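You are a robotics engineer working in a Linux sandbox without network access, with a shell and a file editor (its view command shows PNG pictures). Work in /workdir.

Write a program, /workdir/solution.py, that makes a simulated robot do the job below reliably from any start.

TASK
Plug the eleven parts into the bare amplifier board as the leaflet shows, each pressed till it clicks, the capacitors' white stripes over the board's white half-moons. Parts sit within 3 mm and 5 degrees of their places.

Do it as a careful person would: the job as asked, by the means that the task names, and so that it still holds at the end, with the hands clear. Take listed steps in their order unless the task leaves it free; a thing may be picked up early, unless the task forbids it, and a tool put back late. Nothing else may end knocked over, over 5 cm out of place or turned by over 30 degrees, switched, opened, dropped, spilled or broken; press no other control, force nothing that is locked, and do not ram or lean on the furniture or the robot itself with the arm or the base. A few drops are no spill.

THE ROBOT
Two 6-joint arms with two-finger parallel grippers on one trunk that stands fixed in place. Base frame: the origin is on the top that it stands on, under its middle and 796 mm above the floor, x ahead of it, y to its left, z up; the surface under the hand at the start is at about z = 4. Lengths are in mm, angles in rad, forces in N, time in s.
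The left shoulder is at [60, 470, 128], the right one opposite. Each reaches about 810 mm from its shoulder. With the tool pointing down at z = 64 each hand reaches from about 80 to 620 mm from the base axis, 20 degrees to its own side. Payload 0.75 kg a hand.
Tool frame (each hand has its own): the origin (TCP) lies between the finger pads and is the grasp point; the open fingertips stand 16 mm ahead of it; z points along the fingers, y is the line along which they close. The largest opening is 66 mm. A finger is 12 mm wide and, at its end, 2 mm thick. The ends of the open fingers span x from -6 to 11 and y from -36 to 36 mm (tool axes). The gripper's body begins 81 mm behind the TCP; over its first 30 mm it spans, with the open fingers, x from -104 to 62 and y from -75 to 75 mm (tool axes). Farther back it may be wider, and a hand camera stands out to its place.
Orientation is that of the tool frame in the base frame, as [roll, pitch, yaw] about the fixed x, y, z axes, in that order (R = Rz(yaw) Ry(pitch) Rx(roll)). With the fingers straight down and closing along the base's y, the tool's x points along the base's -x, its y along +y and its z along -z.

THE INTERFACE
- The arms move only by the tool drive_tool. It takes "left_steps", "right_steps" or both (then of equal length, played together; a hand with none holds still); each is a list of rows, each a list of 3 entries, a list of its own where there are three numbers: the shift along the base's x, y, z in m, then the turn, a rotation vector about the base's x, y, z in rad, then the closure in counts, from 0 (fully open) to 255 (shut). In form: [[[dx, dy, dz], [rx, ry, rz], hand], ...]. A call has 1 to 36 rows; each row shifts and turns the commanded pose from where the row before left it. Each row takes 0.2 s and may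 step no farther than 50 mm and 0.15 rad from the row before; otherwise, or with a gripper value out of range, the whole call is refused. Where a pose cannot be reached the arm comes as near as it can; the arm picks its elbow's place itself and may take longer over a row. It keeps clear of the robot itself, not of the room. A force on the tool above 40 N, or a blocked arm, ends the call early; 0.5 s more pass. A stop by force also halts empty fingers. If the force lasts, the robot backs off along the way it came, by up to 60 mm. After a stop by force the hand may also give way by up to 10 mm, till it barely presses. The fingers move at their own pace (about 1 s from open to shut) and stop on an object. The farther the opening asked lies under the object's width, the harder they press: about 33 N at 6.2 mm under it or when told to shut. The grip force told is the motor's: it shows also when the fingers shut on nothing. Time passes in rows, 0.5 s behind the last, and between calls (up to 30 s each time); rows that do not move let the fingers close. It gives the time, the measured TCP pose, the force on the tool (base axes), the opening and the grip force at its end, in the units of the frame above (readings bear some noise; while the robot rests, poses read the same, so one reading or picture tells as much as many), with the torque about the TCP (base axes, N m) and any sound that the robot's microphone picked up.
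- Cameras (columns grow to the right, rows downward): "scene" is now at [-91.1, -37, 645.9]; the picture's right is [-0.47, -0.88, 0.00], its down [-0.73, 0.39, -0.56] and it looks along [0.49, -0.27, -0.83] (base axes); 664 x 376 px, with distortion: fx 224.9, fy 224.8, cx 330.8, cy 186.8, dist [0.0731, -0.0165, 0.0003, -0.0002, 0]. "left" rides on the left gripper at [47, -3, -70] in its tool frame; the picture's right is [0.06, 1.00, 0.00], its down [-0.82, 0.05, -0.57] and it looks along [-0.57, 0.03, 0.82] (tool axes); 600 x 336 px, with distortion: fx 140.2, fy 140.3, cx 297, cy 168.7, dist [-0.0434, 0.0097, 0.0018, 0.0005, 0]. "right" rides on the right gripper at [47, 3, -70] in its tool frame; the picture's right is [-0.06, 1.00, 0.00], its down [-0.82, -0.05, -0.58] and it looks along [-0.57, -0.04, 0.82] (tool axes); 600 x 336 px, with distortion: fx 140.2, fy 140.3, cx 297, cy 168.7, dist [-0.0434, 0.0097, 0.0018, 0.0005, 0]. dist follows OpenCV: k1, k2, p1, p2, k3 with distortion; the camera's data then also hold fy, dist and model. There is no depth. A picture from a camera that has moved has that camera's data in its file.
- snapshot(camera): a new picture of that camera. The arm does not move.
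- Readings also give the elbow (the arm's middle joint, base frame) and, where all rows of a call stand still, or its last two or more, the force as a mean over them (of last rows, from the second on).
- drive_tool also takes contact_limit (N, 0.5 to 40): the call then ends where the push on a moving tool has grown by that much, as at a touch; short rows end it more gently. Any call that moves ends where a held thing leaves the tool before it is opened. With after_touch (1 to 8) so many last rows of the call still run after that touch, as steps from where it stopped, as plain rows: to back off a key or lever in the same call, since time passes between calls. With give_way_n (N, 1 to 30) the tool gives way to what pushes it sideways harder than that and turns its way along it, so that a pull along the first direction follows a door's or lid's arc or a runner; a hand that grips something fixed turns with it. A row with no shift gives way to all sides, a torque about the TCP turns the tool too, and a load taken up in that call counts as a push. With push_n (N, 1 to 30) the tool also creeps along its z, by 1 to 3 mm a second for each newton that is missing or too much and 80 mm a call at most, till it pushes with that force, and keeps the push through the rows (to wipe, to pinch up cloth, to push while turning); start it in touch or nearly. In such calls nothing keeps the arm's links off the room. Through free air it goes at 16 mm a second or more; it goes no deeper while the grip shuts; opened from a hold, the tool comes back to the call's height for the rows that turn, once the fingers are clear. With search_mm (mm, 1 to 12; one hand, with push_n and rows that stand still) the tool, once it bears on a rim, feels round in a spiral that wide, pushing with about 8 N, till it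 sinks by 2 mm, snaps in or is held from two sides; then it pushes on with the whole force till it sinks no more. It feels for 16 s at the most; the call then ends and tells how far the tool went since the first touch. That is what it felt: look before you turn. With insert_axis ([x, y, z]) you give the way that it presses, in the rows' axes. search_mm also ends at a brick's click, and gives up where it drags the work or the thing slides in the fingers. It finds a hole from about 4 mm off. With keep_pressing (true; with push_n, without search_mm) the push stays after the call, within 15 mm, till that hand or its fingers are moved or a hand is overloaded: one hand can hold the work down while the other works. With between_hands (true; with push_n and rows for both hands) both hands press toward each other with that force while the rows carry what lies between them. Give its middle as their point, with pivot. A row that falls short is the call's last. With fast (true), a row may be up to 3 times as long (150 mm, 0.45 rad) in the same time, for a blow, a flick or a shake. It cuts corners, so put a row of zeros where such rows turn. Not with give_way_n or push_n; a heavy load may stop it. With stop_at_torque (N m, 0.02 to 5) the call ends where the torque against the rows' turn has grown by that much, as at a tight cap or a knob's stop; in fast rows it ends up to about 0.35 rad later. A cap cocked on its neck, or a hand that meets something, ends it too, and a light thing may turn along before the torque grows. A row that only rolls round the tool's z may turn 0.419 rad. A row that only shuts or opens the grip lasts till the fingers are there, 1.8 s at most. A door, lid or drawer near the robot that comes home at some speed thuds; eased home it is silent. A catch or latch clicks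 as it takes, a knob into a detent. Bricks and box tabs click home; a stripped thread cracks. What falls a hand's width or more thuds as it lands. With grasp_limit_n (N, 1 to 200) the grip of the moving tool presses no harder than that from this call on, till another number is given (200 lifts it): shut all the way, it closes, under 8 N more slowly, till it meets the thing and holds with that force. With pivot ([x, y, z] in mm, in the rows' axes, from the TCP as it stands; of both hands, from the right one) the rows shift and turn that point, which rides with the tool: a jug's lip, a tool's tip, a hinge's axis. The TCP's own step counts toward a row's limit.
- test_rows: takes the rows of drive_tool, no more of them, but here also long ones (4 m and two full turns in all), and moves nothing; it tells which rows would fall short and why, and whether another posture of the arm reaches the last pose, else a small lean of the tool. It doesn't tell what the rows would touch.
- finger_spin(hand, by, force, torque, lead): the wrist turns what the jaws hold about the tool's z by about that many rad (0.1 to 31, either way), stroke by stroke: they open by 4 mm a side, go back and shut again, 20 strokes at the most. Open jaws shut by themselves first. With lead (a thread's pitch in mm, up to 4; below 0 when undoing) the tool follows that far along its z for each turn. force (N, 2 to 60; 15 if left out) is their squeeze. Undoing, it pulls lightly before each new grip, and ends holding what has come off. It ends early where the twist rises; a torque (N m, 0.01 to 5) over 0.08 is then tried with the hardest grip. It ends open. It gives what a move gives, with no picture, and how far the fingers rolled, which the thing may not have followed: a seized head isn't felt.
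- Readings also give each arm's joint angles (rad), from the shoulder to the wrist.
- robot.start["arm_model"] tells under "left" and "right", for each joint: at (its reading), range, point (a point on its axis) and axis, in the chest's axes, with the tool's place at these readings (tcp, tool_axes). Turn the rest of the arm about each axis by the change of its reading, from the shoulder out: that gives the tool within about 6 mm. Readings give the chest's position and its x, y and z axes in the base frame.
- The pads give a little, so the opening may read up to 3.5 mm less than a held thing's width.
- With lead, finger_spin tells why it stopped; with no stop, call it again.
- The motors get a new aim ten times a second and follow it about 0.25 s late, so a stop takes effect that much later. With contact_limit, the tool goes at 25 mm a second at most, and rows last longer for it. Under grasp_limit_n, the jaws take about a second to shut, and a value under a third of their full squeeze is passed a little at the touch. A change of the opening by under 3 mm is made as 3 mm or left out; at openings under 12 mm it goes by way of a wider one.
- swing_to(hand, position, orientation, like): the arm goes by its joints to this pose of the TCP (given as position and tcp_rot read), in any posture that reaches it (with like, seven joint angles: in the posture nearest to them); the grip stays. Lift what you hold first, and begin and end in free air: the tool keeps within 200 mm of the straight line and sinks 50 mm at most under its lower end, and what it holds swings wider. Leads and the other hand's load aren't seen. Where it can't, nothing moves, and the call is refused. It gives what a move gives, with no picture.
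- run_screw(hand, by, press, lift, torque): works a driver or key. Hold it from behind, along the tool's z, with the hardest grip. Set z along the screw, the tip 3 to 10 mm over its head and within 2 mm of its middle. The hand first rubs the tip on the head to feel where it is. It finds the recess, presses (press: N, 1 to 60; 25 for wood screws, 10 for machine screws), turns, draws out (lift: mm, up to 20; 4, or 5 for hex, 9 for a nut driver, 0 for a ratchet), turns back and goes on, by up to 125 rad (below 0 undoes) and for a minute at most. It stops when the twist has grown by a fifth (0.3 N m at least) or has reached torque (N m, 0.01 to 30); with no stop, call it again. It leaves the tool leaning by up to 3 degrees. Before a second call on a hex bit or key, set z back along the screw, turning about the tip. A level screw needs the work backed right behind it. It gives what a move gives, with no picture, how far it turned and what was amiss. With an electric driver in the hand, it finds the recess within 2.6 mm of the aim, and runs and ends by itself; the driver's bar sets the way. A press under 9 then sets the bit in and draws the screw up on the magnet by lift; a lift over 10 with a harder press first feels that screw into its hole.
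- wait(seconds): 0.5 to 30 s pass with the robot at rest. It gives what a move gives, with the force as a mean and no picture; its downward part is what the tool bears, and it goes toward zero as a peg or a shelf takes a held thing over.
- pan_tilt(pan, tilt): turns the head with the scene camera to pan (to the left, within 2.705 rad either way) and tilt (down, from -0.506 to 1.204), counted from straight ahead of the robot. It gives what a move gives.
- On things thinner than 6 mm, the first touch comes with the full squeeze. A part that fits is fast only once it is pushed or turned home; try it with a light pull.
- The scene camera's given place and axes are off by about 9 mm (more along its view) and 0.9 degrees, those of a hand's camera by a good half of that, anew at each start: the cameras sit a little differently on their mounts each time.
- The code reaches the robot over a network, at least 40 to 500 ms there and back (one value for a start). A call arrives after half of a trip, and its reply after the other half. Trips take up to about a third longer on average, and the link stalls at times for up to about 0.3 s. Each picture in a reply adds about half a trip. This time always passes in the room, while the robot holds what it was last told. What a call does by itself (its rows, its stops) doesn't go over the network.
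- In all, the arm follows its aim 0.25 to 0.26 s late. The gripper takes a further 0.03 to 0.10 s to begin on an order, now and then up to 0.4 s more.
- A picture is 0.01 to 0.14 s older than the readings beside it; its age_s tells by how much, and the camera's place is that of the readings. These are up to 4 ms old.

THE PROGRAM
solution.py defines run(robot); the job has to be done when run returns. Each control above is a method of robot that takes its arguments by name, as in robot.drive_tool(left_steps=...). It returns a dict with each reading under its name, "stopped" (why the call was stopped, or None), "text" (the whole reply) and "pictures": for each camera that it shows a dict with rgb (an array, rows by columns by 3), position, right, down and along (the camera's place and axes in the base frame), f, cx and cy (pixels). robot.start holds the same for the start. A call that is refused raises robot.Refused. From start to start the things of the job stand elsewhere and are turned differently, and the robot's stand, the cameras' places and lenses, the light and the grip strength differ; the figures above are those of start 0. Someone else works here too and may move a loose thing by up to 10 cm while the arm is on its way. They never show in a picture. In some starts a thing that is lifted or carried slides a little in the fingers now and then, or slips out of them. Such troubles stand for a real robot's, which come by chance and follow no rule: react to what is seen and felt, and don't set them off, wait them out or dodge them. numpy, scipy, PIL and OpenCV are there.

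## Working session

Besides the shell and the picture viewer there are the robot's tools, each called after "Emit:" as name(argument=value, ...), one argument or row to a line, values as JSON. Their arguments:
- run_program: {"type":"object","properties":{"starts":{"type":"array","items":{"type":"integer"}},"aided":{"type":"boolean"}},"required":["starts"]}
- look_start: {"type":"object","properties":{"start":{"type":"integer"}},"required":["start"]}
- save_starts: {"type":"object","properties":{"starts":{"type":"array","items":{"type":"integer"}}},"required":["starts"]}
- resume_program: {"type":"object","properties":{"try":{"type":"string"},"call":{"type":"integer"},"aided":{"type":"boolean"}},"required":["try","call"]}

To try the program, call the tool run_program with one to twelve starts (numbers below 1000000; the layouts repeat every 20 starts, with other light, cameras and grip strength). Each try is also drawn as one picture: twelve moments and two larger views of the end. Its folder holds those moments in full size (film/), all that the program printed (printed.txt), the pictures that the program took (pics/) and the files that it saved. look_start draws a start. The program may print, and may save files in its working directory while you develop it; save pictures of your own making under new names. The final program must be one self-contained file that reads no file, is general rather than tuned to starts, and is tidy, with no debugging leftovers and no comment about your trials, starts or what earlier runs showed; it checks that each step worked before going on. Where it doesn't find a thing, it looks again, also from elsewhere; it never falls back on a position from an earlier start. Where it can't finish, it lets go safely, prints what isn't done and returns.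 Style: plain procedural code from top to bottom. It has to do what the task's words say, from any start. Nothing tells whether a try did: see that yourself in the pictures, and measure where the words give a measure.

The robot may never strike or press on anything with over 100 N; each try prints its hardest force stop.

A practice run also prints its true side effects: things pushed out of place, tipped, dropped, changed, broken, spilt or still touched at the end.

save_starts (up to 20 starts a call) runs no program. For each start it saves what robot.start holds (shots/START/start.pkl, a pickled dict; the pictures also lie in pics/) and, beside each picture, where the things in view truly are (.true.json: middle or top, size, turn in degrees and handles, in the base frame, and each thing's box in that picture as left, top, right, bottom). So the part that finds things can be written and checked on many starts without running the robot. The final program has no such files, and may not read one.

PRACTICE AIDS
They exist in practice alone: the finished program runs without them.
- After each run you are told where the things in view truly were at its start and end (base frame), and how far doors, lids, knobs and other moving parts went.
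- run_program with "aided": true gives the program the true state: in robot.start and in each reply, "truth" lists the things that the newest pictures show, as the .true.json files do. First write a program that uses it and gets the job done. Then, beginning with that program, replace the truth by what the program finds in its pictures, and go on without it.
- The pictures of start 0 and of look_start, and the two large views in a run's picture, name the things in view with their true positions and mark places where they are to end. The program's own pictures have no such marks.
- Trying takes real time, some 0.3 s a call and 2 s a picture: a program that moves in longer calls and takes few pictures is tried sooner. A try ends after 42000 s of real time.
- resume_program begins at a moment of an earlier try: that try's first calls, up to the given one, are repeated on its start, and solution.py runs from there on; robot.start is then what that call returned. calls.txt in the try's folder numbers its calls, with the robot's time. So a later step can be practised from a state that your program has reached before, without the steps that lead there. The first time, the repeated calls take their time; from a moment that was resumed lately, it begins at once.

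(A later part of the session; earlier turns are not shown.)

Emit:
run_program(
  starts=[124,130,134,135,131,123,120,127,129,136,128,137],
  aided=true,
)

```text
start 124: the program ran to its end; ended at 1903 s after 766 calls; force stops 1, the hardest at 45 N; side effects: none; picture: runs/015_start124/film.png
truly, at the start (base frame, mm): bare amplifier board in its holder middle [357.0, -105.0, 16.0], turned -90.0 degrees; yellow transformer middle [274.0, 27.0, 12.0], turned -105.0 degrees; tall black striped capacitor middle [389.0, -260.0, 29.0], turned 90.0 degrees; tall black striped capacitor middle [387.0, 45.0, 29.0], turned -90.0 degrees; upright cooling block middle [390.0, -360.0, 27.0], turned -90.0 degrees; copper choke coil middle [390.0, -310.0, 23.0], turned -90.0 degrees; red film capacitor middle [332.0, 5.0, 10.0], turned -103.0 degrees; short blue striped capacitor middle [385.0, 11.0, 10.0], turned -101.0 degrees; orange speaker relay middle [327.0, 145.0, 22.0], turned -90.0 degrees; orange speaker relay middle [329.0, -284.0, 22.0], turned -90.0 degrees; green terminal block middle [286.0, 71.0, 10.0], turned 95.0 degrees; green terminal block middle [330.0, -336.0, 21.0], turned -90.0 degrees; amplifier leaflet middle [513.0, -37.0, 147.0], turned -90.0 degrees; multimeter range dial middle [363.0, -453.0, 42.0], turned to 0.0 degrees (shut -120.0, open 80.0); solder spool middle [471.0, -295.0, 26.0], turned -65.0 degrees; pink slotted parts stand middle [357.0, 95.0, 10.0], turned -90.0 degrees
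truly, at the end (base frame, mm): bare amplifier board in its holder middle [357.0, -105.0, 16.0], turned -90.0 degrees; yellow transformer middle [382.0, -321.0, 25.0], turned 92.0 degrees; tall black striped capacitor middle [381.0, -260.0, 29.0], turned 92.0 degrees; tall black striped capacitor middle [387.0, 45.0, 29.0], turned -90.0 degrees; upright cooling block middle [425.0, -171.0, 25.0], turned 90.0 degrees; copper choke coil middle [357.0, -47.0, 32.0], turned 90.0 degrees; red film capacitor middle [357.0, -96.0, 32.0], turned 90.0 degrees; short blue striped capacitor middle [357.0, -152.0, 33.0], turned -90.0 degrees; orange speaker relay middle [321.0, -82.0, 31.0], turned -90.0 degrees; orange speaker relay middle [321.0, -44.0, 31.0], turned -90.0 degrees; green terminal block middle [321.0, -169.0, 30.0], turned -91.0 degrees; green terminal block middle [321.0, -125.0, 30.0], turned -91.0 degrees; white slotted parts stand middle [352.0, -311.0, 10.0], turned -88.0 degrees; solder spool middle [471.0, -295.0, 26.0], turned -65.0 degrees; multimeter range dial middle [363.0, -453.0, 42.0], turned to 0.0 degrees (shut -120.0, open 80.0); blue test lead middle [263.0, -363.0, 3.0]
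truly, parts that move: multimeter range dial turns from -120 (shut) to 80 (open) degrees: 0 at the start, 0 to 0 on the way, 0 at the end; desoldering pump plunger slides from 0 (shut) to 85 (open) mm: -0 at the start, -0 to -0 on the way, -0 at the end; multimeter needle turns from -3 (shut) to 96 (open) degrees: -0 at the start, -0 to -0 on the way, -0 at the end
cap
fast 7 1903

start 130: the program ran to its end; ended at 1502 s after 730 calls; force stops 2, the hardest at 40 N; side effects: none; picture: runs/015_start130/film.png
truly, at the start (base frame, mm): bare amplifier board in its holder middle [357.0, -105.0, 16.0], turned -90.0 degrees; yellow transformer middle [387.0, 145.0, 25.0], turned -90.0 degrees; tall black striped capacitor middle [387.0, -255.0, 29.0], turned 90.0 degrees; tall black striped capacitor middle [387.0, 45.0, 29.0], turned -90.0 degrees; upright cooling block middle [387.0, -355.0, 27.0], turned -90.0 degrees; copper choke coil middle [387.0, -305.0, 23.0], turned -90.0 degrees; red film capacitor middle [281.0, 89.0, 9.0], turned -113.0 degrees; short blue striped capacitor middle [420.0, 12.0, 11.0], turned -3.0 degrees; orange speaker relay middle [327.0, 145.0, 22.0], turned -90.0 degrees; orange speaker relay middle [327.0, -279.0, 22.0], turned -90.0 degrees; green terminal block middle [327.0, 45.0, 21.0], turned -90.0 degrees; green terminal block middle [327.0, -331.0, 21.0], turned -90.0 degrees; pink slotted parts stand middle [357.0, 95.0, 10.0], turned -90.0 degrees; amplifier leaflet middle [513.0, -37.0, 147.0], turned -90.0 degrees; white slotted parts stand middle [357.0, -305.0, 10.0], turned -90.0 degrees; cream power strip middle [409.0, 253.0, 17.0], turned -147.0 degrees
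truly, at the end (base frame, mm): bare amplifier board in its holder middle [359.0, -111.0, 16.0], turned -91.0 degrees; yellow transformer middle [397.0, -54.0, 34.0], turned 89.0 degrees; tall black striped capacitor middle [395.0, -102.0, 38.0], turned -91.0 degrees; tall black striped capacitor middle [394.0, -140.0, 38.0], turned -91.0 degrees; upright cooling block middle [394.0, -178.0, 36.0], turned 89.0 degrees; copper choke coil middle [361.0, -53.0, 32.0], turned 88.0 degrees; red film capacitor middle [359.0, -101.0, 32.0], turned 89.0 degrees; short blue striped capacitor middle [358.0, -158.0, 34.0], turned -91.0 degrees; orange speaker relay middle [324.0, -87.0, 31.0], turned -91.0 degrees; orange speaker relay middle [325.0, -48.0, 31.0], turned -91.0 degrees; green terminal block middle [322.0, -174.0, 30.0], turned 88.0 degrees; green terminal block middle [323.0, -130.0, 30.0], turned -92.0 degrees; black test lead middle [238.0, -358.0, 3.0]; blue test lead middle [265.0, -363.0, 3.0]; soldering iron cord middle [273.0, 404.0, 10.0]; blue rag middle [329.0, 380.0, 15.0], its own corners [[360.0, 442.0, 1.0], [445.0, 324.0, 21.0], [342.0, 355.0, 38.0], [226.0, 486.0, 4.0]], 27% lying open
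truly, parts that move: multimeter range dial turns from -120 (shut) to 80 (open) degrees: 0 at the start, 0 to 0 on the way, 0 at the end; multimeter needle turns from -3 (shut) to 96 (open) degrees: -0 at the start, -0 to -0 on the way, -0 at the end; desoldering pump plunger slides from 0 (shut) to 85 (open) mm: -0 at the start, -0 to -0 on the way, -0 at the end
fast 11 1502

start 134: the program ran to its end; ended at 1178 s after 539 calls; force stops 0; side effects: none; picture: runs/015_start134/film.png
truly, at the start (base frame, mm): bare amplifier board in its holder middle [357.0, -105.0, 16.0], turned -90.0 degrees; yellow transformer middle [387.0, 145.0, 25.0], turned -90.0 degrees; tall black striped capacitor middle [387.0, -255.0, 29.0], turned 90.0 degrees; tall black striped capacitor middle [387.0, 45.0, 29.0], turned -90.0 degrees; upright cooling block middle [387.0, -355.0, 27.0], turned -90.0 degrees; copper choke coil middle [387.0, -305.0, 23.0], turned -90.0 degrees; red film capacitor middle [327.0, 95.0, 23.0], turned -90.0 degrees; short blue striped capacitor middle [390.0, 12.0, 11.0], turned 3.0 degrees; orange speaker relay middle [327.0, 145.0, 22.0], turned -90.0 degrees; orange speaker relay middle [327.0, -279.0, 22.0], turned -90.0 degrees; green terminal block middle [327.0, 45.0, 21.0], turned -90.0 degrees; green terminal block middle [327.0, -331.0, 21.0], turned -90.0 degrees; pink slotted parts stand middle [357.0, 95.0, 10.0], turned -90.0 degrees; solder spool middle [471.0, -295.0, 26.0], turned -65.0 degrees; white slotted parts stand middle [357.0, -305.0, 10.0], turned -90.0 degrees; amplifier leaflet middle [513.0, -37.0, 147.0], turned -90.0 degrees
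truly, at the end (base frame, mm): bare amplifier board in its holder middle [357.0, -105.0, 16.0], turned -90.0 degrees; yellow transformer middle [393.0, -47.0, 34.0], turned 90.0 degrees; tall black striped capacitor middle [393.0, -134.0, 38.0], turned -90.0 degrees; tall black striped capacitor middle [393.0, -96.0, 38.0], turned -90.0 degrees; upright cooling block middle [393.0, -171.0, 36.0], turned 90.0 degrees; copper choke coil middle [357.0, -47.0, 32.0], turned 90.0 degrees; red film capacitor middle [357.0, -96.0, 32.0], turned 90.0 degrees; short blue striped capacitor middle [357.0, -152.0, 33.0], turned -90.0 degrees; orange speaker relay middle [321.0, -83.0, 32.0], turned -90.0 degrees; orange speaker relay middle [321.0, -44.0, 31.0], turned -90.0 degrees; green terminal block middle [321.0, -169.0, 30.0], turned 90.0 degrees; green terminal block middle [321.0, -125.0, 30.0], turned -90.0 degrees; black test lead middle [238.0, -358.0, 3.0]; blue test lead middle [265.0, -363.0, 3.0]; soldering iron cord middle [273.0, 403.0, 9.0]; blue rag middle [329.0, 380.0, 15.0], its own corners [[360.0, 442.0, 1.0], [444.0, 324.0, 21.0], [342.0, 355.0, 38.0], [225.0, 486.0, 4.0]], 27% lying open
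truly, parts that move: multimeter range dial turns from -120 (shut) to 80 (open) degrees: 0 at the start, 0 to 0 on the way, 0 at the end; multimeter needle turns from -3 (shut) to 96 (open) degrees: -0 at the start, -0 to -0 on the way, -0 at the end; desoldering pump plunger slides from 0 (shut) to 85 (open) mm: -0 at the start, -0 to -0 on the way, -0 at the end; multimeter zero knob turns from -90 (shut) to 90 (open) degrees: -60 at the start, -60 to -60 on the way, -60 at the end
fast 11 1178

start 135: the program ran to its end; ended at 1239 s after 601 calls; force stops 0; side effects: none; picture: runs/015_start135/film.png
truly, at the start (base frame, mm): bare amplifier board in its holder middle [357.0, -105.0, 16.0], turned -90.0 degrees; yellow transformer middle [387.0, 145.0, 25.0], turned -90.0 degrees; tall black striped capacitor middle [381.0, -254.0, 29.0], turned 92.0 degrees; tall black striped capacitor middle [414.0, 10.0, 13.0], turned -110.0 degrees; upright cooling block middle [385.0, -354.0, 27.0], turned -88.0 degrees; copper choke coil middle [383.0, -304.0, 23.0], turned -88.0 degrees; red film capacitor middle [327.0, 95.0, 23.0], turned -90.0 degrees; short blue striped capacitor middle [387.0, 95.0, 24.0], turned 90.0 degrees; orange speaker relay middle [327.0, 145.0, 22.0], turned -90.0 degrees; orange speaker relay middle [322.0, -280.0, 22.0], turned -88.0 degrees; green terminal block middle [272.0, 23.0, 11.0], turned -90.0 degrees; green terminal block middle [324.0, -332.0, 21.0], turned -88.0 degrees; pink slotted parts stand middle [357.0, 95.0, 10.0], turned -90.0 degrees; amplifier leaflet middle [513.0, -37.0, 147.0], turned -90.0 degrees; red test probe middle [269.0, -64.0, 6.0], turned 87.0 degrees; black test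 probe middle [233.0, -49.0, 6.0], turned 91.0 degrees
truly, at the end (base frame, mm): bare amplifier board in its holder middle [359.0, -110.0, 16.0], turned -91.0 degrees; yellow transformer middle [396.0, -52.0, 34.0], turned -91.0 degrees; tall black striped capacitor middle [395.0, -101.0, 38.0], turned -91.0 degrees; tall black striped capacitor middle [395.0, -139.0, 38.0], turned -91.0 degrees; upright cooling block middle [394.0, -176.0, 36.0], turned 89.0 degrees; copper choke coil middle [360.0, -52.0, 32.0], turned -92.0 degrees; red film capacitor middle [359.0, -100.0, 32.0], turned -91.0 degrees; short blue striped capacitor middle [358.0, -156.0, 33.0], turned -91.0 degrees; orange speaker relay middle [324.0, -86.0, 32.0], turned -91.0 degrees; orange speaker relay middle [324.0, -48.0, 31.0], turned -91.0 degrees; green terminal block middle [322.0, -173.0, 30.0], turned 89.0 degrees; green terminal block middle [323.0, -129.0, 30.0], turned -91.0 degrees; black test lead middle [238.0, -358.0, 3.0]; blue test lead middle [265.0, -363.0, 3.0]; soldering iron cord middle [273.0, 404.0, 10.0]; blue rag middle [329.0, 380.0, 15.0], its own corners [[360.0, 442.0, 1.0], [445.0, 324.0, 21.0], [342.0, 355.0, 38.0], [226.0, 486.0, 4.0]], 27% lying open
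truly, parts that move: multimeter range dial turns from -120 (shut) to 80 (open) degrees: 0 at the start, 0 to 0 on the way, 0 at the end; multimeter needle turns from -3 (shut) to 96 (open) degrees: -0 at the start, -0 to -0 on the way, -0 at the end
fast 11 1238

start 131: the program ran to its end; ended at 1268 s after 586 calls; force stops 0; side effects: none; picture: runs/015_start131/film.png
truly, at the start (base frame, mm): bare amplifier board in its holder middle [359.0, -96.0, 16.0], turned -92.0 degrees; yellow transformer middle [387.0, 145.0, 25.0], turned -90.0 degrees; tall black striped capacitor middle [387.0, -255.0, 29.0], turned 90.0 degrees; tall black striped capacitor middle [227.0, 71.0, 9.0], turned 164.0 degrees; upright cooling block middle [387.0, -355.0, 27.0], turned -90.0 degrees; copper choke coil middle [387.0, -305.0, 23.0], turned -90.0 degrees; red film capacitor middle [327.0, 95.0, 23.0], turned -90.0 degrees; short blue striped capacitor middle [429.0, 76.0, 11.0], turned -80.0 degrees; orange speaker relay middle [259.0, 105.0, 8.0], turned -22.0 degrees; orange speaker relay middle [327.0, -279.0, 22.0], turned -90.0 degrees; green terminal block middle [327.0, 45.0, 21.0], turned -90.0 degrees; green terminal block middle [327.0, -331.0, 21.0], turned -90.0 degrees; solder spool middle [471.0, -295.0, 26.0], turned -65.0 degrees; pink slotted parts stand middle [357.0, 95.0, 10.0], turned -90.0 degrees; amplifier leaflet middle [513.0, -37.0, 147.0], turned -90.0 degrees; white slotted parts stand middle [357.0, -305.0, 10.0], turned -90.0 degrees
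truly, at the end (base frame, mm): bare amplifier board in its holder middle [359.0, -97.0, 16.0], turned -92.0 degrees; yellow transformer middle [397.0, -40.0, 34.0], turned -92.0 degrees; tall black striped capacitor middle [395.0, -89.0, 38.0], turned -92.0 degrees; tall black striped capacitor middle [394.0, -127.0, 38.0], turned -92.0 degrees; upright cooling block middle [392.0, -164.0, 36.0], turned 87.0 degrees; copper choke coil middle [361.0, -39.0, 32.0], turned 88.0 degrees; red film capacitor middle [359.0, -86.0, 32.0], turned 88.0 degrees; short blue striped capacitor middle [357.0, -143.0, 33.0], turned -92.0 degrees; orange speaker relay middle [324.0, -74.0, 31.0], turned -92.0 degrees; orange speaker relay middle [325.0, -34.0, 31.0], turned -92.0 degrees; green terminal block middle [321.0, -159.0, 30.0], turned -92.0 degrees; green terminal block middle [322.0, -115.0, 30.0], turned -93.0 degrees; black test lead middle [238.0, -358.0, 3.0]; blue test lead middle [265.0, -363.0, 3.0]; soldering iron cord middle [273.0, 403.0, 9.0]; blue rag middle [329.0, 380.0, 15.0], its own corners [[360.0, 442.0, 1.0], [445.0, 324.0, 21.0], [342.0, 355.0, 38.0], [226.0, 486.0, 4.0]], 27% lying open
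truly, parts that move: multimeter needle turns from -3 (shut) to 96 (open) degrees: -0 at the start, -0 to -0 on the way, -0 at the end; multimeter range dial turns from -120 (shut) to 80 (open) degrees: 0 at the start, 0 to 0 on the way, 0 at the end; desoldering pump plunger slides from 0 (shut) to 85 (open) mm: -0 at the start, -0 to -0 on the way, -0 at the end
fast 11 1267

start 123: the program ran to its end; ended at 1901 s after 798 calls; force stops 1, the hardest at 44 N; side effects: amp big2 is still touched; picture: runs/015_start123/film.png
truly, at the start (base frame, mm): bare amplifier board in its holder middle [357.0, -205.0, 16.0], turned -90.0 degrees; yellow transformer middle [387.0, 45.0, 25.0], turned -90.0 degrees; tall black striped capacitor middle [380.0, -350.0, 29.0], turned 89.0 degrees; tall black striped capacitor middle [387.0, -55.0, 29.0], turned -90.0 degrees; upright cooling block middle [379.0, -450.0, 27.0], turned -91.0 degrees; copper choke coil middle [379.0, -400.0, 23.0], turned -91.0 degrees; red film capacitor middle [269.0, 32.0, 13.0], turned -99.0 degrees; short blue striped capacitor middle [239.0, -8.0, 7.0], turned 82.0 degrees; orange speaker relay middle [327.0, 45.0, 22.0], turned -90.0 degrees; orange speaker relay middle [320.0, -373.0, 22.0], turned -91.0 degrees; green terminal block middle [327.0, -55.0, 21.0], turned -90.0 degrees; green terminal block middle [319.0, -425.0, 21.0], turned -91.0 degrees; pink slotted parts stand middle [357.0, -5.0, 10.0], turned -90.0 degrees; black test probe middle [233.0, -149.0, 6.0], turned 91.0 degrees; red test probe middle [269.0, -164.0, 6.0], turned 87.0 degrees; amplifier leaflet middle [513.0, -137.0, 147.0], turned -90.0 degrees
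truly, at the end (base frame, mm): bare amplifier board in its holder middle [357.0, -205.0, 16.0], turned -90.0 degrees; yellow transformer middle [393.0, -147.0, 34.0], turned -89.0 degrees; tall black striped capacitor middle [373.0, -352.0, 29.0], turned 87.0 degrees; tall black striped capacitor middle [393.0, -196.0, 38.0], turned -90.0 degrees; upright cooling block middle [393.0, -271.0, 36.0], turned -90.0 degrees; copper choke coil middle [357.0, -147.0, 32.0], turned -90.0 degrees; red film capacitor middle [357.0, -196.0, 32.0], turned 90.0 degrees; short blue striped capacitor middle [357.0, -252.0, 33.0], turned -90.0 degrees; orange speaker relay middle [321.0, -184.0, 32.0], turned 90.0 degrees; orange speaker relay middle [321.0, -144.0, 31.0], turned -90.0 degrees; green terminal block middle [321.0, -269.0, 30.0], turned -90.0 degrees; green terminal block middle [321.0, -225.0, 30.0], turned -91.0 degrees; amplifier leaflet middle [513.0, -137.0, 147.0], turned -90.0 degrees; red test probe middle [269.0, -164.0, 6.0], turned 87.0 degrees; black test probe middle [233.0, -149.0, 6.0], turned 91.0 degrees; pink slotted parts stand middle [357.0, -5.0, 10.0], turned -90.0 degrees
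truly, parts that move: multimeter range dial turns from -120 (shut) to 80 (open) degrees: 0 at the start, 0 to 0 on the way, 0 at the end; multimeter needle turns from -3 (shut) to 96 (open) degrees: -0 at the start, -0 to -0 on the way, -0 at the end
cap
fast 9 1900

start 120: the program ran to its end; ended at 1072 s after 537 calls; force stops 0; side effects: none; picture: runs/015_start120/film.png
truly, at the start (base frame, mm): bare amplifier board in its holder middle [357.0, -105.0, 16.0], turned -90.0 degrees; yellow transformer middle [387.0, 145.0, 25.0], turned -90.0 degrees; tall black striped capacitor middle [387.0, -255.0, 29.0], turned 90.0 degrees; tall black striped capacitor middle [387.0, 45.0, 29.0], turned -90.0 degrees; upright cooling block middle [387.0, -355.0, 27.0], turned -90.0 degrees; copper choke coil middle [387.0, -305.0, 23.0], turned -90.0 degrees; red film capacitor middle [262.0, 68.0, 13.0], turned -25.0 degrees; short blue striped capacitor middle [427.0, 49.0, 11.0], turned 116.0 degrees; orange speaker relay middle [276.0, 145.0, 9.0], turned 88.0 degrees; orange speaker relay middle [327.0, -279.0, 22.0], turned -90.0 degrees; green terminal block middle [327.0, 45.0, 21.0], turned -90.0 degrees; green terminal block middle [327.0, -331.0, 21.0], turned -90.0 degrees; pink slotted parts stand middle [357.0, 95.0, 10.0], turned -90.0 degrees; amplifier leaflet middle [513.0, -37.0, 147.0], turned -90.0 degrees; red test probe middle [269.0, -64.0, 6.0], turned 87.0 degrees; black test probe middle [233.0, -49.0, 6.0], turned 91.0 degrees
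truly, at the end (base frame, mm): bare amplifier board in its holder middle [357.0, -105.0, 16.0], turned -90.0 degrees; yellow transformer middle [393.0, -47.0, 34.0], turned 90.0 degrees; tall black striped capacitor middle [393.0, -96.0, 38.0], turned -90.0 degrees; tall black striped capacitor middle [393.0, -134.0, 38.0], turned -90.0 degrees; upright cooling block middle [393.0, -171.0, 36.0], turned 90.0 degrees; copper choke coil middle [357.0, -47.0, 32.0], turned 90.0 degrees; red film capacitor middle [357.0, -95.0, 32.0], turned -90.0 degrees; short blue striped capacitor middle [357.0, -152.0, 33.0], turned -90.0 degrees; orange speaker relay middle [321.0, -84.0, 32.0], turned 90.0 degrees; orange speaker relay middle [321.0, -44.0, 32.0], turned -90.0 degrees; green terminal block middle [321.0, -169.0, 30.0], turned 90.0 degrees; green terminal block middle [321.0, -125.0, 30.0], turned -90.0 degrees; black test lead middle [238.0, -358.0, 3.0]; blue test lead middle [265.0, -363.0, 3.0]; soldering iron cord middle [273.0, 403.0, 9.0]; blue rag middle [329.0, 380.0, 15.0], its own corners [[360.0, 442.0, 1.0], [445.0, 324.0, 21.0], [342.0, 355.0, 38.0], [226.0, 486.0, 4.0]], 27% lying open
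truly, parts that move: multimeter range dial turns from -120 (shut) to 80 (open) degrees: 0 at the start, 0 to 0 on the way, 0 at the end; multimeter needle turns from -3 (shut) to 96 (open) degrees: -0 at the start, -0 to -0 on the way, -0 at the end; desoldering pump plunger slides from 0 (shut) to 85 (open) mm: -0 at the start, -0 to -0 on the way, -0 at the end
fast 11 1071

start 127: the program ran to its end; ended at 1083 s after 535 calls; force stops 0; side effects: none; picture: runs/015_start127/film.png
truly, at the start (base frame, mm): bare amplifier board in its holder middle [357.0, -155.0, 16.0], turned -90.0 degrees; yellow transformer middle [387.0, 95.0, 25.0], turned -90.0 degrees; tall black striped capacitor middle [380.0, -298.0, 29.0], turned 96.0 degrees; tall black striped capacitor middle [387.0, -5.0, 29.0], turned -90.0 degrees; upright cooling block middle [390.0, -397.0, 27.0], turned -84.0 degrees; copper choke coil middle [385.0, -347.0, 23.0], turned -84.0 degrees; red film capacitor middle [427.0, -13.0, 12.0], turned -90.0 degrees; short blue striped capacitor middle [243.0, 29.0, 7.0], turned 108.0 degrees; orange speaker relay middle [327.0, 64.0, 22.0], turned -83.0 degrees; orange speaker relay middle [323.0, -327.0, 22.0], turned -84.0 degrees; green terminal block middle [327.0, -5.0, 21.0], turned -90.0 degrees; green terminal block middle [328.0, -379.0, 21.0], turned -84.0 degrees; pink slotted parts stand middle [357.0, 45.0, 10.0], turned -90.0 degrees; black test probe middle [233.0, -99.0, 6.0], turned 91.0 degrees; red test probe middle [269.0, -114.0, 6.0], turned 87.0 degrees; amplifier leaflet middle [513.0, -87.0, 147.0], turned -90.0 degrees
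truly, at the end (base frame, mm): bare amplifier board in its holder middle [357.0, -155.0, 16.0], turned -90.0 degrees; yellow transformer middle [393.0, -97.0, 34.0], turned -90.0 degrees; tall black striped capacitor middle [393.0, -146.0, 38.0], turned -90.0 degrees; tall black striped capacitor middle [393.0, -184.0, 38.0], turned -90.0 degrees; upright cooling block middle [393.0, -221.0, 36.0], turned 90.0 degrees; copper choke coil middle [357.0, -97.0, 32.0], turned -90.0 degrees; red film capacitor middle [357.0, -146.0, 32.0], turned -90.0 degrees; short blue striped capacitor middle [357.0, -201.0, 33.0], turned -90.0 degrees; orange speaker relay middle [321.0, -134.0, 31.0], turned -90.0 degrees; orange speaker relay middle [321.0, -94.0, 31.0], turned -90.0 degrees; green terminal block middle [321.0, -219.0, 30.0], turned -91.0 degrees; green terminal block middle [321.0, -175.0, 30.0], turned -91.0 degrees; soldering iron cord middle [273.0, 353.0, 9.0]; black test lead middle [238.0, -408.0, 3.0]; blue test lead middle [265.0, -413.0, 3.0]; blue rag middle [329.0, 330.0, 15.0], its own corners [[360.0, 392.0, 1.0], [445.0, 274.0, 21.0], [342.0, 305.0, 38.0], [226.0, 436.0, 4.0]], 27% lying open
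truly, parts that move: multimeter range dial turns from -120 (shut) to 80 (open) degrees: 0 at the start, 0 to 0 on the way, 0 at the end; desoldering pump plunger slides from 0 (shut) to 85 (open) mm: -0 at the start, -0 to -0 on the way, -0 at the end; multimeter needle turns from -3 (shut) to 96 (open) degrees: -0 at the start, -0 to -0 on the way, -0 at the end
fast 11 1082

start 129: the program ran to its end; ended at 1191 s after 580 calls; force stops 0; side effects: none; picture: runs/015_start129/film.png
truly, at the start (base frame, mm): bare amplifier board in its holder middle [357.0, -105.0, 16.0], turned -90.0 degrees; yellow transformer middle [387.0, 145.0, 25.0], turned -90.0 degrees; tall black striped capacitor middle [387.0, -255.0, 29.0], turned 90.0 degrees; tall black striped capacitor middle [387.0, 45.0, 29.0], turned -90.0 degrees; upright cooling block middle [387.0, -355.0, 27.0], turned -90.0 degrees; copper choke coil middle [387.0, -305.0, 23.0], turned -90.0 degrees; red film capacitor middle [327.0, 95.0, 23.0], turned -90.0 degrees; short blue striped capacitor middle [363.0, 10.0, 11.0], turned -7.0 degrees; orange speaker relay middle [272.0, 65.0, 8.0], turned -179.0 degrees; orange speaker relay middle [327.0, -279.0, 22.0], turned -90.0 degrees; green terminal block middle [283.0, 123.0, 9.0], turned -90.0 degrees; green terminal block middle [327.0, -331.0, 21.0], turned -90.0 degrees; pink slotted parts stand middle [357.0, 95.0, 10.0], turned -90.0 degrees; white slotted parts stand middle [357.0, -305.0, 10.0], turned -90.0 degrees; amplifier leaflet middle [513.0, -37.0, 147.0], turned -90.0 degrees; solder spool middle [471.0, -295.0, 26.0], turned -65.0 degrees
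truly, at the end (base frame, mm): bare amplifier board in its holder middle [357.0, -105.0, 16.0], turned -90.0 degrees; yellow transformer middle [393.0, -47.0, 34.0], turned -90.0 degrees; tall black striped capacitor middle [393.0, -96.0, 38.0], turned -90.0 degrees; tall black striped capacitor middle [393.0, -134.0, 38.0], turned -90.0 degrees; upright cooling block middle [393.0, -171.0, 36.0], turned -90.0 degrees; copper choke coil middle [357.0, -47.0, 32.0], turned 91.0 degrees; red film capacitor middle [357.0, -96.0, 32.0], turned 90.0 degrees; short blue striped capacitor middle [357.0, -152.0, 33.0], turned -90.0 degrees; orange speaker relay middle [321.0, -84.0, 31.0], turned 90.0 degrees; orange speaker relay middle [321.0, -44.0, 31.0], turned -90.0 degrees; green terminal block middle [321.0, -169.0, 30.0], turned 90.0 degrees; green terminal block middle [321.0, -125.0, 30.0], turned -90.0 degrees; black test lead middle [238.0, -358.0, 3.0]; blue test lead middle [265.0, -363.0, 3.0]; soldering iron cord middle [273.0, 403.0, 9.0]; blue rag middle [329.0, 380.0, 15.0], its own corners [[360.0, 442.0, 1.0], [445.0, 324.0, 21.0], [342.0, 355.0, 38.0], [226.0, 486.0, 4.0]], 27% lying open
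truly, parts that move: multimeter range dial turns from -120 (shut) to 80 (open) degrees: 0 at the start, 0 to 0 on the way, 0 at the end; multimeter needle turns from -3 (shut) to 96 (open) degrees: -0 at the start, -0 to -0 on the way, -0 at the end
fast 11 1191

start 136: the program ran to its end; ended at 1002 s after 495 calls; force stops 0; side effects: none; picture: runs/015_start136/film.png
truly, at the start (base frame, mm): bare amplifier board in its holder middle [357.0, -105.0, 16.0], turned -90.0 degrees; yellow transformer middle [387.0, 145.0, 25.0], turned -90.0 degrees; tall black striped capacitor middle [387.0, -255.0, 29.0], turned 90.0 degrees; tall black striped capacitor middle [387.0, 45.0, 29.0], turned -90.0 degrees; upright cooling block middle [387.0, -355.0, 27.0], turned -90.0 degrees; copper choke coil middle [387.0, -305.0, 23.0], turned -90.0 degrees; red film capacitor middle [271.0, 39.0, 13.0], turned -102.0 degrees; short blue striped capacitor middle [355.0, 12.0, 11.0], turned 4.0 degrees; orange speaker relay middle [327.0, 145.0, 22.0], turned -90.0 degrees; orange speaker relay middle [327.0, -279.0, 22.0], turned -90.0 degrees; green terminal block middle [327.0, 45.0, 21.0], turned -90.0 degrees; green terminal block middle [327.0, -331.0, 21.0], turned -90.0 degrees; pink slotted parts stand middle [357.0, 95.0, 10.0], turned -90.0 degrees; amplifier leaflet middle [513.0, -37.0, 147.0], turned -90.0 degrees; cream power strip middle [409.0, 253.0, 17.0], turned -147.0 degrees; red test probe middle [269.0, -64.0, 6.0], turned 87.0 degrees
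truly, at the end (base frame, mm): bare amplifier board in its holder middle [357.0, -105.0, 16.0], turned -90.0 degrees; yellow transformer middle [393.0, -47.0, 34.0], turned -90.0 degrees; tall black striped capacitor middle [393.0, -96.0, 38.0], turned -90.0 degrees; tall black striped capacitor middle [393.0, -134.0, 38.0], turned -90.0 degrees; upright cooling block middle [393.0, -171.0, 36.0], turned 90.0 degrees; copper choke coil middle [357.0, -47.0, 32.0], turned 90.0 degrees; red film capacitor middle [357.0, -96.0, 32.0], turned 90.0 degrees; short blue striped capacitor middle [357.0, -152.0, 33.0], turned -90.0 degrees; orange speaker relay middle [321.0, -83.0, 31.0], turned -90.0 degrees; orange speaker relay middle [321.0, -44.0, 31.0], turned -90.0 degrees; green terminal block middle [321.0, -169.0, 30.0], turned 90.0 degrees; green terminal block middle [321.0, -125.0, 30.0], turned -91.0 degrees; black test lead middle [238.0, -358.0, 3.0]; blue test lead middle [265.0, -363.0, 3.0]; soldering iron cord middle [273.0, 403.0, 9.0]; blue rag middle [329.0, 380.0, 15.0], its own corners [[360.0, 442.0, 1.0], [445.0, 324.0, 21.0], [342.0, 355.0, 38.0], [226.0, 486.0, 4.0]], 27% lying open
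truly, parts that move: multimeter range dial turns from -120 (shut) to 80 (open) degrees: 0 at the start, 0 to 0 on the way, 0 at the end; multimeter needle turns from -3 (shut) to 96 (open) degrees: -0 at the start, -0 to -0 on the way, -0 at the end; desoldering pump plunger slides from 0 (shut) to 85 (open) mm: -0 at the start, -0 to -0 on the way, -0 at the end
fast 11 1001

start 128: the program ran to its end; ended at 1578 s after 632 calls; force stops 0; side effects: none; picture: runs/015_start128/film.png
truly, at the start (base frame, mm): bare amplifier board in its holder middle [357.0, -205.0, 16.0], turned -90.0 degrees; yellow transformer middle [387.0, 45.0, 25.0], turned -90.0 degrees; tall black striped capacitor middle [386.0, -352.0, 29.0], turned 90.0 degrees; tall black striped capacitor middle [387.0, -55.0, 29.0], turned -90.0 degrees; upright cooling block middle [387.0, -452.0, 27.0], turned -90.0 degrees; copper choke coil middle [387.0, -402.0, 23.0], turned -90.0 degrees; red film capacitor middle [283.0, 55.0, 9.0], turned -92.0 degrees; short blue striped capacitor middle [239.0, 18.0, 7.0], turned 147.0 degrees; orange speaker relay middle [328.0, -19.0, 22.0], turned 90.0 degrees; orange speaker relay middle [326.0, -377.0, 22.0], turned -90.0 degrees; green terminal block middle [296.0, -89.0, 10.0], turned -18.0 degrees; green terminal block middle [327.0, -429.0, 21.0], turned -90.0 degrees; teal soldering iron middle [419.0, 400.0, 19.0], turned 0.0 degrees; soldering iron rest top [425.0, 400.0, 3.0], turned -90.0 degrees; blue rag middle [329.0, 280.0, 15.0], its own corners [[360.0, 342.0, 1.0], [445.0, 224.0, 21.0], [342.0, 255.0, 38.0], [226.0, 386.0, 4.0]], 27% lying open; soldering iron cord middle [273.0, 303.0, 9.0]
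truly, at the end (base frame, mm): bare amplifier board in its holder middle [357.0, -205.0, 16.0], turned -90.0 degrees; yellow transformer middle [393.0, -147.0, 34.0], turned 90.0 degrees; tall black striped capacitor middle [393.0, -196.0, 38.0], turned -90.0 degrees; tall black striped capacitor middle [393.0, -234.0, 38.0], turned -90.0 degrees; upright cooling block middle [393.0, -271.0, 36.0], turned 90.0 degrees; copper choke coil middle [357.0, -147.0, 32.0], turned 90.0 degrees; red film capacitor middle [357.0, -196.0, 32.0], turned 90.0 degrees; short blue striped capacitor middle [357.0, -251.0, 33.0], turned -90.0 degrees; orange speaker relay middle [321.0, -143.0, 31.0], turned 90.0 degrees; orange speaker relay middle [321.0, -184.0, 31.0], turned -90.0 degrees; green terminal block middle [321.0, -269.0, 30.0], turned 90.0 degrees; green terminal block middle [321.0, -225.0, 30.0], turned -90.0 degrees; soldering iron cord middle [273.0, 303.0, 9.0]; black test lead middle [238.0, -458.0, 3.0]; blue test lead middle [265.0, -463.0, 3.0]; blue rag middle [329.0, 280.0, 15.0], its own corners [[360.0, 342.0, 1.0], [445.0, 224.0, 21.0], [342.0, 255.0, 38.0], [226.0, 386.0, 4.0]], 27% lying open
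truly, parts that move: multimeter range dial turns from -120 (shut) to 80 (open) degrees: 0 at the start, 0 to 0 on the way, 0 at the end; multimeter needle turns from -3 (shut) to 96 (open) degrees: -0 at the start, -0 to -0 on the way, -0 at the end; desoldering pump plunger slides from 0 (shut) to 85 (open) mm: -0 at the start, -0 to -0 on the way, -0 at the end; red long-nose pliers handle turns from 0 (shut) to 18 (open) degrees: 18 at the start, 18 to 18 on the way, 18 at the end
fast 11 1577

start 137: the program ran to its end; ended at 1162 s after 546 calls; force stops 0; side effects: none; picture: runs/015_start137/film.png
truly, at the start (base frame, mm): bare amplifier board in its holder middle [357.0, -155.0, 16.0], turned -90.0 degrees; yellow transformer middle [387.0, 95.0, 25.0], turned -90.0 degrees; tall black striped capacitor middle [387.0, -305.0, 29.0], turned 90.0 degrees; tall black striped capacitor middle [228.0, 37.0, 9.0], turned -173.0 degrees; upright cooling block middle [387.0, -405.0, 27.0], turned -90.0 degrees; copper choke coil middle [387.0, -355.0, 23.0], turned -90.0 degrees; red film capacitor middle [327.0, 45.0, 23.0], turned -90.0 degrees; short blue striped capacitor middle [387.0, 45.0, 24.0], turned 90.0 degrees; orange speaker relay middle [327.0, 95.0, 22.0], turned -90.0 degrees; orange speaker relay middle [327.0, -329.0, 22.0], turned -90.0 degrees; green terminal block middle [282.0, -46.0, 9.0], turned 123.0 degrees; green terminal block middle [327.0, -381.0, 21.0], turned -90.0 degrees; pink slotted parts stand middle [357.0, 45.0, 10.0], turned -90.0 degrees; amplifier leaflet middle [513.0, -87.0, 147.0], turned -90.0 degrees; cream power strip middle [409.0, 203.0, 17.0], turned -147.0 degrees; white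 slotted parts stand middle [357.0, -355.0, 10.0], turned -90.0 degrees
truly, at the end (base frame, mm): bare amplifier board in its holder middle [357.0, -155.0, 16.0], turned -90.0 degrees; yellow transformer middle [393.0, -97.0, 34.0], turned -90.0 degrees; tall black striped capacitor middle [393.0, -146.0, 38.0], turned -90.0 degrees; tall black striped capacitor middle [393.0, -185.0, 38.0], turned -90.0 degrees; upright cooling block middle [393.0, -221.0, 36.0], turned 90.0 degrees; copper choke coil middle [357.0, -97.0, 32.0], turned -90.0 degrees; red film capacitor middle [357.0, -146.0, 32.0], turned -90.0 degrees; short blue striped capacitor middle [357.0, -202.0, 33.0], turned -90.0 degrees; orange speaker relay middle [321.0, -133.0, 31.0], turned 90.0 degrees; orange speaker relay middle [321.0, -94.0, 31.0], turned -90.0 degrees; green terminal block middle [321.0, -219.0, 30.0], turned 90.0 degrees; green terminal block middle [321.0, -175.0, 30.0], turned -90.0 degrees; soldering iron cord middle [273.0, 353.0, 9.0]; black test lead middle [238.0, -408.0, 3.0]; blue test lead middle [265.0, -413.0, 3.0]; blue rag middle [329.0, 330.0, 15.0], its own corners [[360.0, 392.0, 1.0], [445.0, 274.0, 21.0], [342.0, 305.0, 38.0], [226.0, 436.0, 4.0]], 27% lying open
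truly, parts that move: multimeter range dial turns from -120 (shut) to 80 (open) degrees: 0 at the start, 0 to 0 on the way, 0 at the end; desoldering pump plunger slides from 0 (shut) to 85 (open) mm: -0 at the start, -0 to -0 on the way, -0 at the end; multimeter needle turns from -3 (shut) to 96 (open) degrees: -0 at the start, -0 to -0 on the way, -0 at the end
fast 11 1162
```

```bash
cd /workdir; ls; wc -l src/*.py
```

```text
a1.py
b1.py
b2.py
b3.py
b4.py
b5.py
b6.py
b7.py
boards.pkl
brd.py
build.sh
c_009_start12.pkl
c_009_start22.pkl
c_011_start41.pkl
c_011_start42.pkl
c_011_start44.pkl
c_011_start46.pkl
c_011_start47.pkl
c_011_start52.pkl
crop.py
devlog.py
ds.py
dv.py
e1.py
e2.py
e3.py
e4.py
ed.py
exp1.py
exp2.py
exp3.py
exp4.py
exp5.py
exp_head.py
g1.py
g2.py
g3.py
g4.py
g5.py
g6.py
g7.pkl
g7.py
grips.pkl
holds.pkl
j1.py
j2.py
j3.py
j4.py
k1.png
k1.py
k2.py
k3.png
k3.py
k4.png
k4.py
k5.png
kin.py
m1.py
m2.py
m3.py
m4.py
mk_cases.py
mover.py
o1.txt
o2.txt
obs.pkl
p1.py
p2.py
p3.py
p4.py
p5.py
p6.py
p7.py
p8.py
p9.py
pics
pk.sh
plain.py
plain_old.py
ps.sh
q1.py
q10.py
q11.py
q2.py
q3.py
q4.py
q5.py
q6.py
q7.py
q8.py
q9.py
r1.py
r2.py
r3.py
r4.py
r5.py
refits.pkl
runs
shots
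solution.py
src
src_011
src_012
src_013
src_014
src_015
src_old
st.py
start0
t1.py
t10.py
t11.py
t12.py
t13.py
t14.py
t15.py
t16.py
t17.py
t18.py
t19.py
t2.py
t20.py
t21.py
t22.py
t23.py
t24.py
t25.py
t26.py
t3.py
t4.py
t5.py
t6.py
t7.py
t8.py
t9.py
tq.sh
ts.pkl
tv.sh
tw.sh
v
w22.pkl
w24.pkl
w28.pkl
w31.pkl
w40.pkl
w43.pkl
   203 src/10_base.py
   229 src/20_move.py
   388 src/30_see.py
   222 src/40_shapes.py
   531 src/50_find.py
   169 src/60_plan.py
   393 src/65_handle.py
   131 src/70_main.py
  2266 total
```

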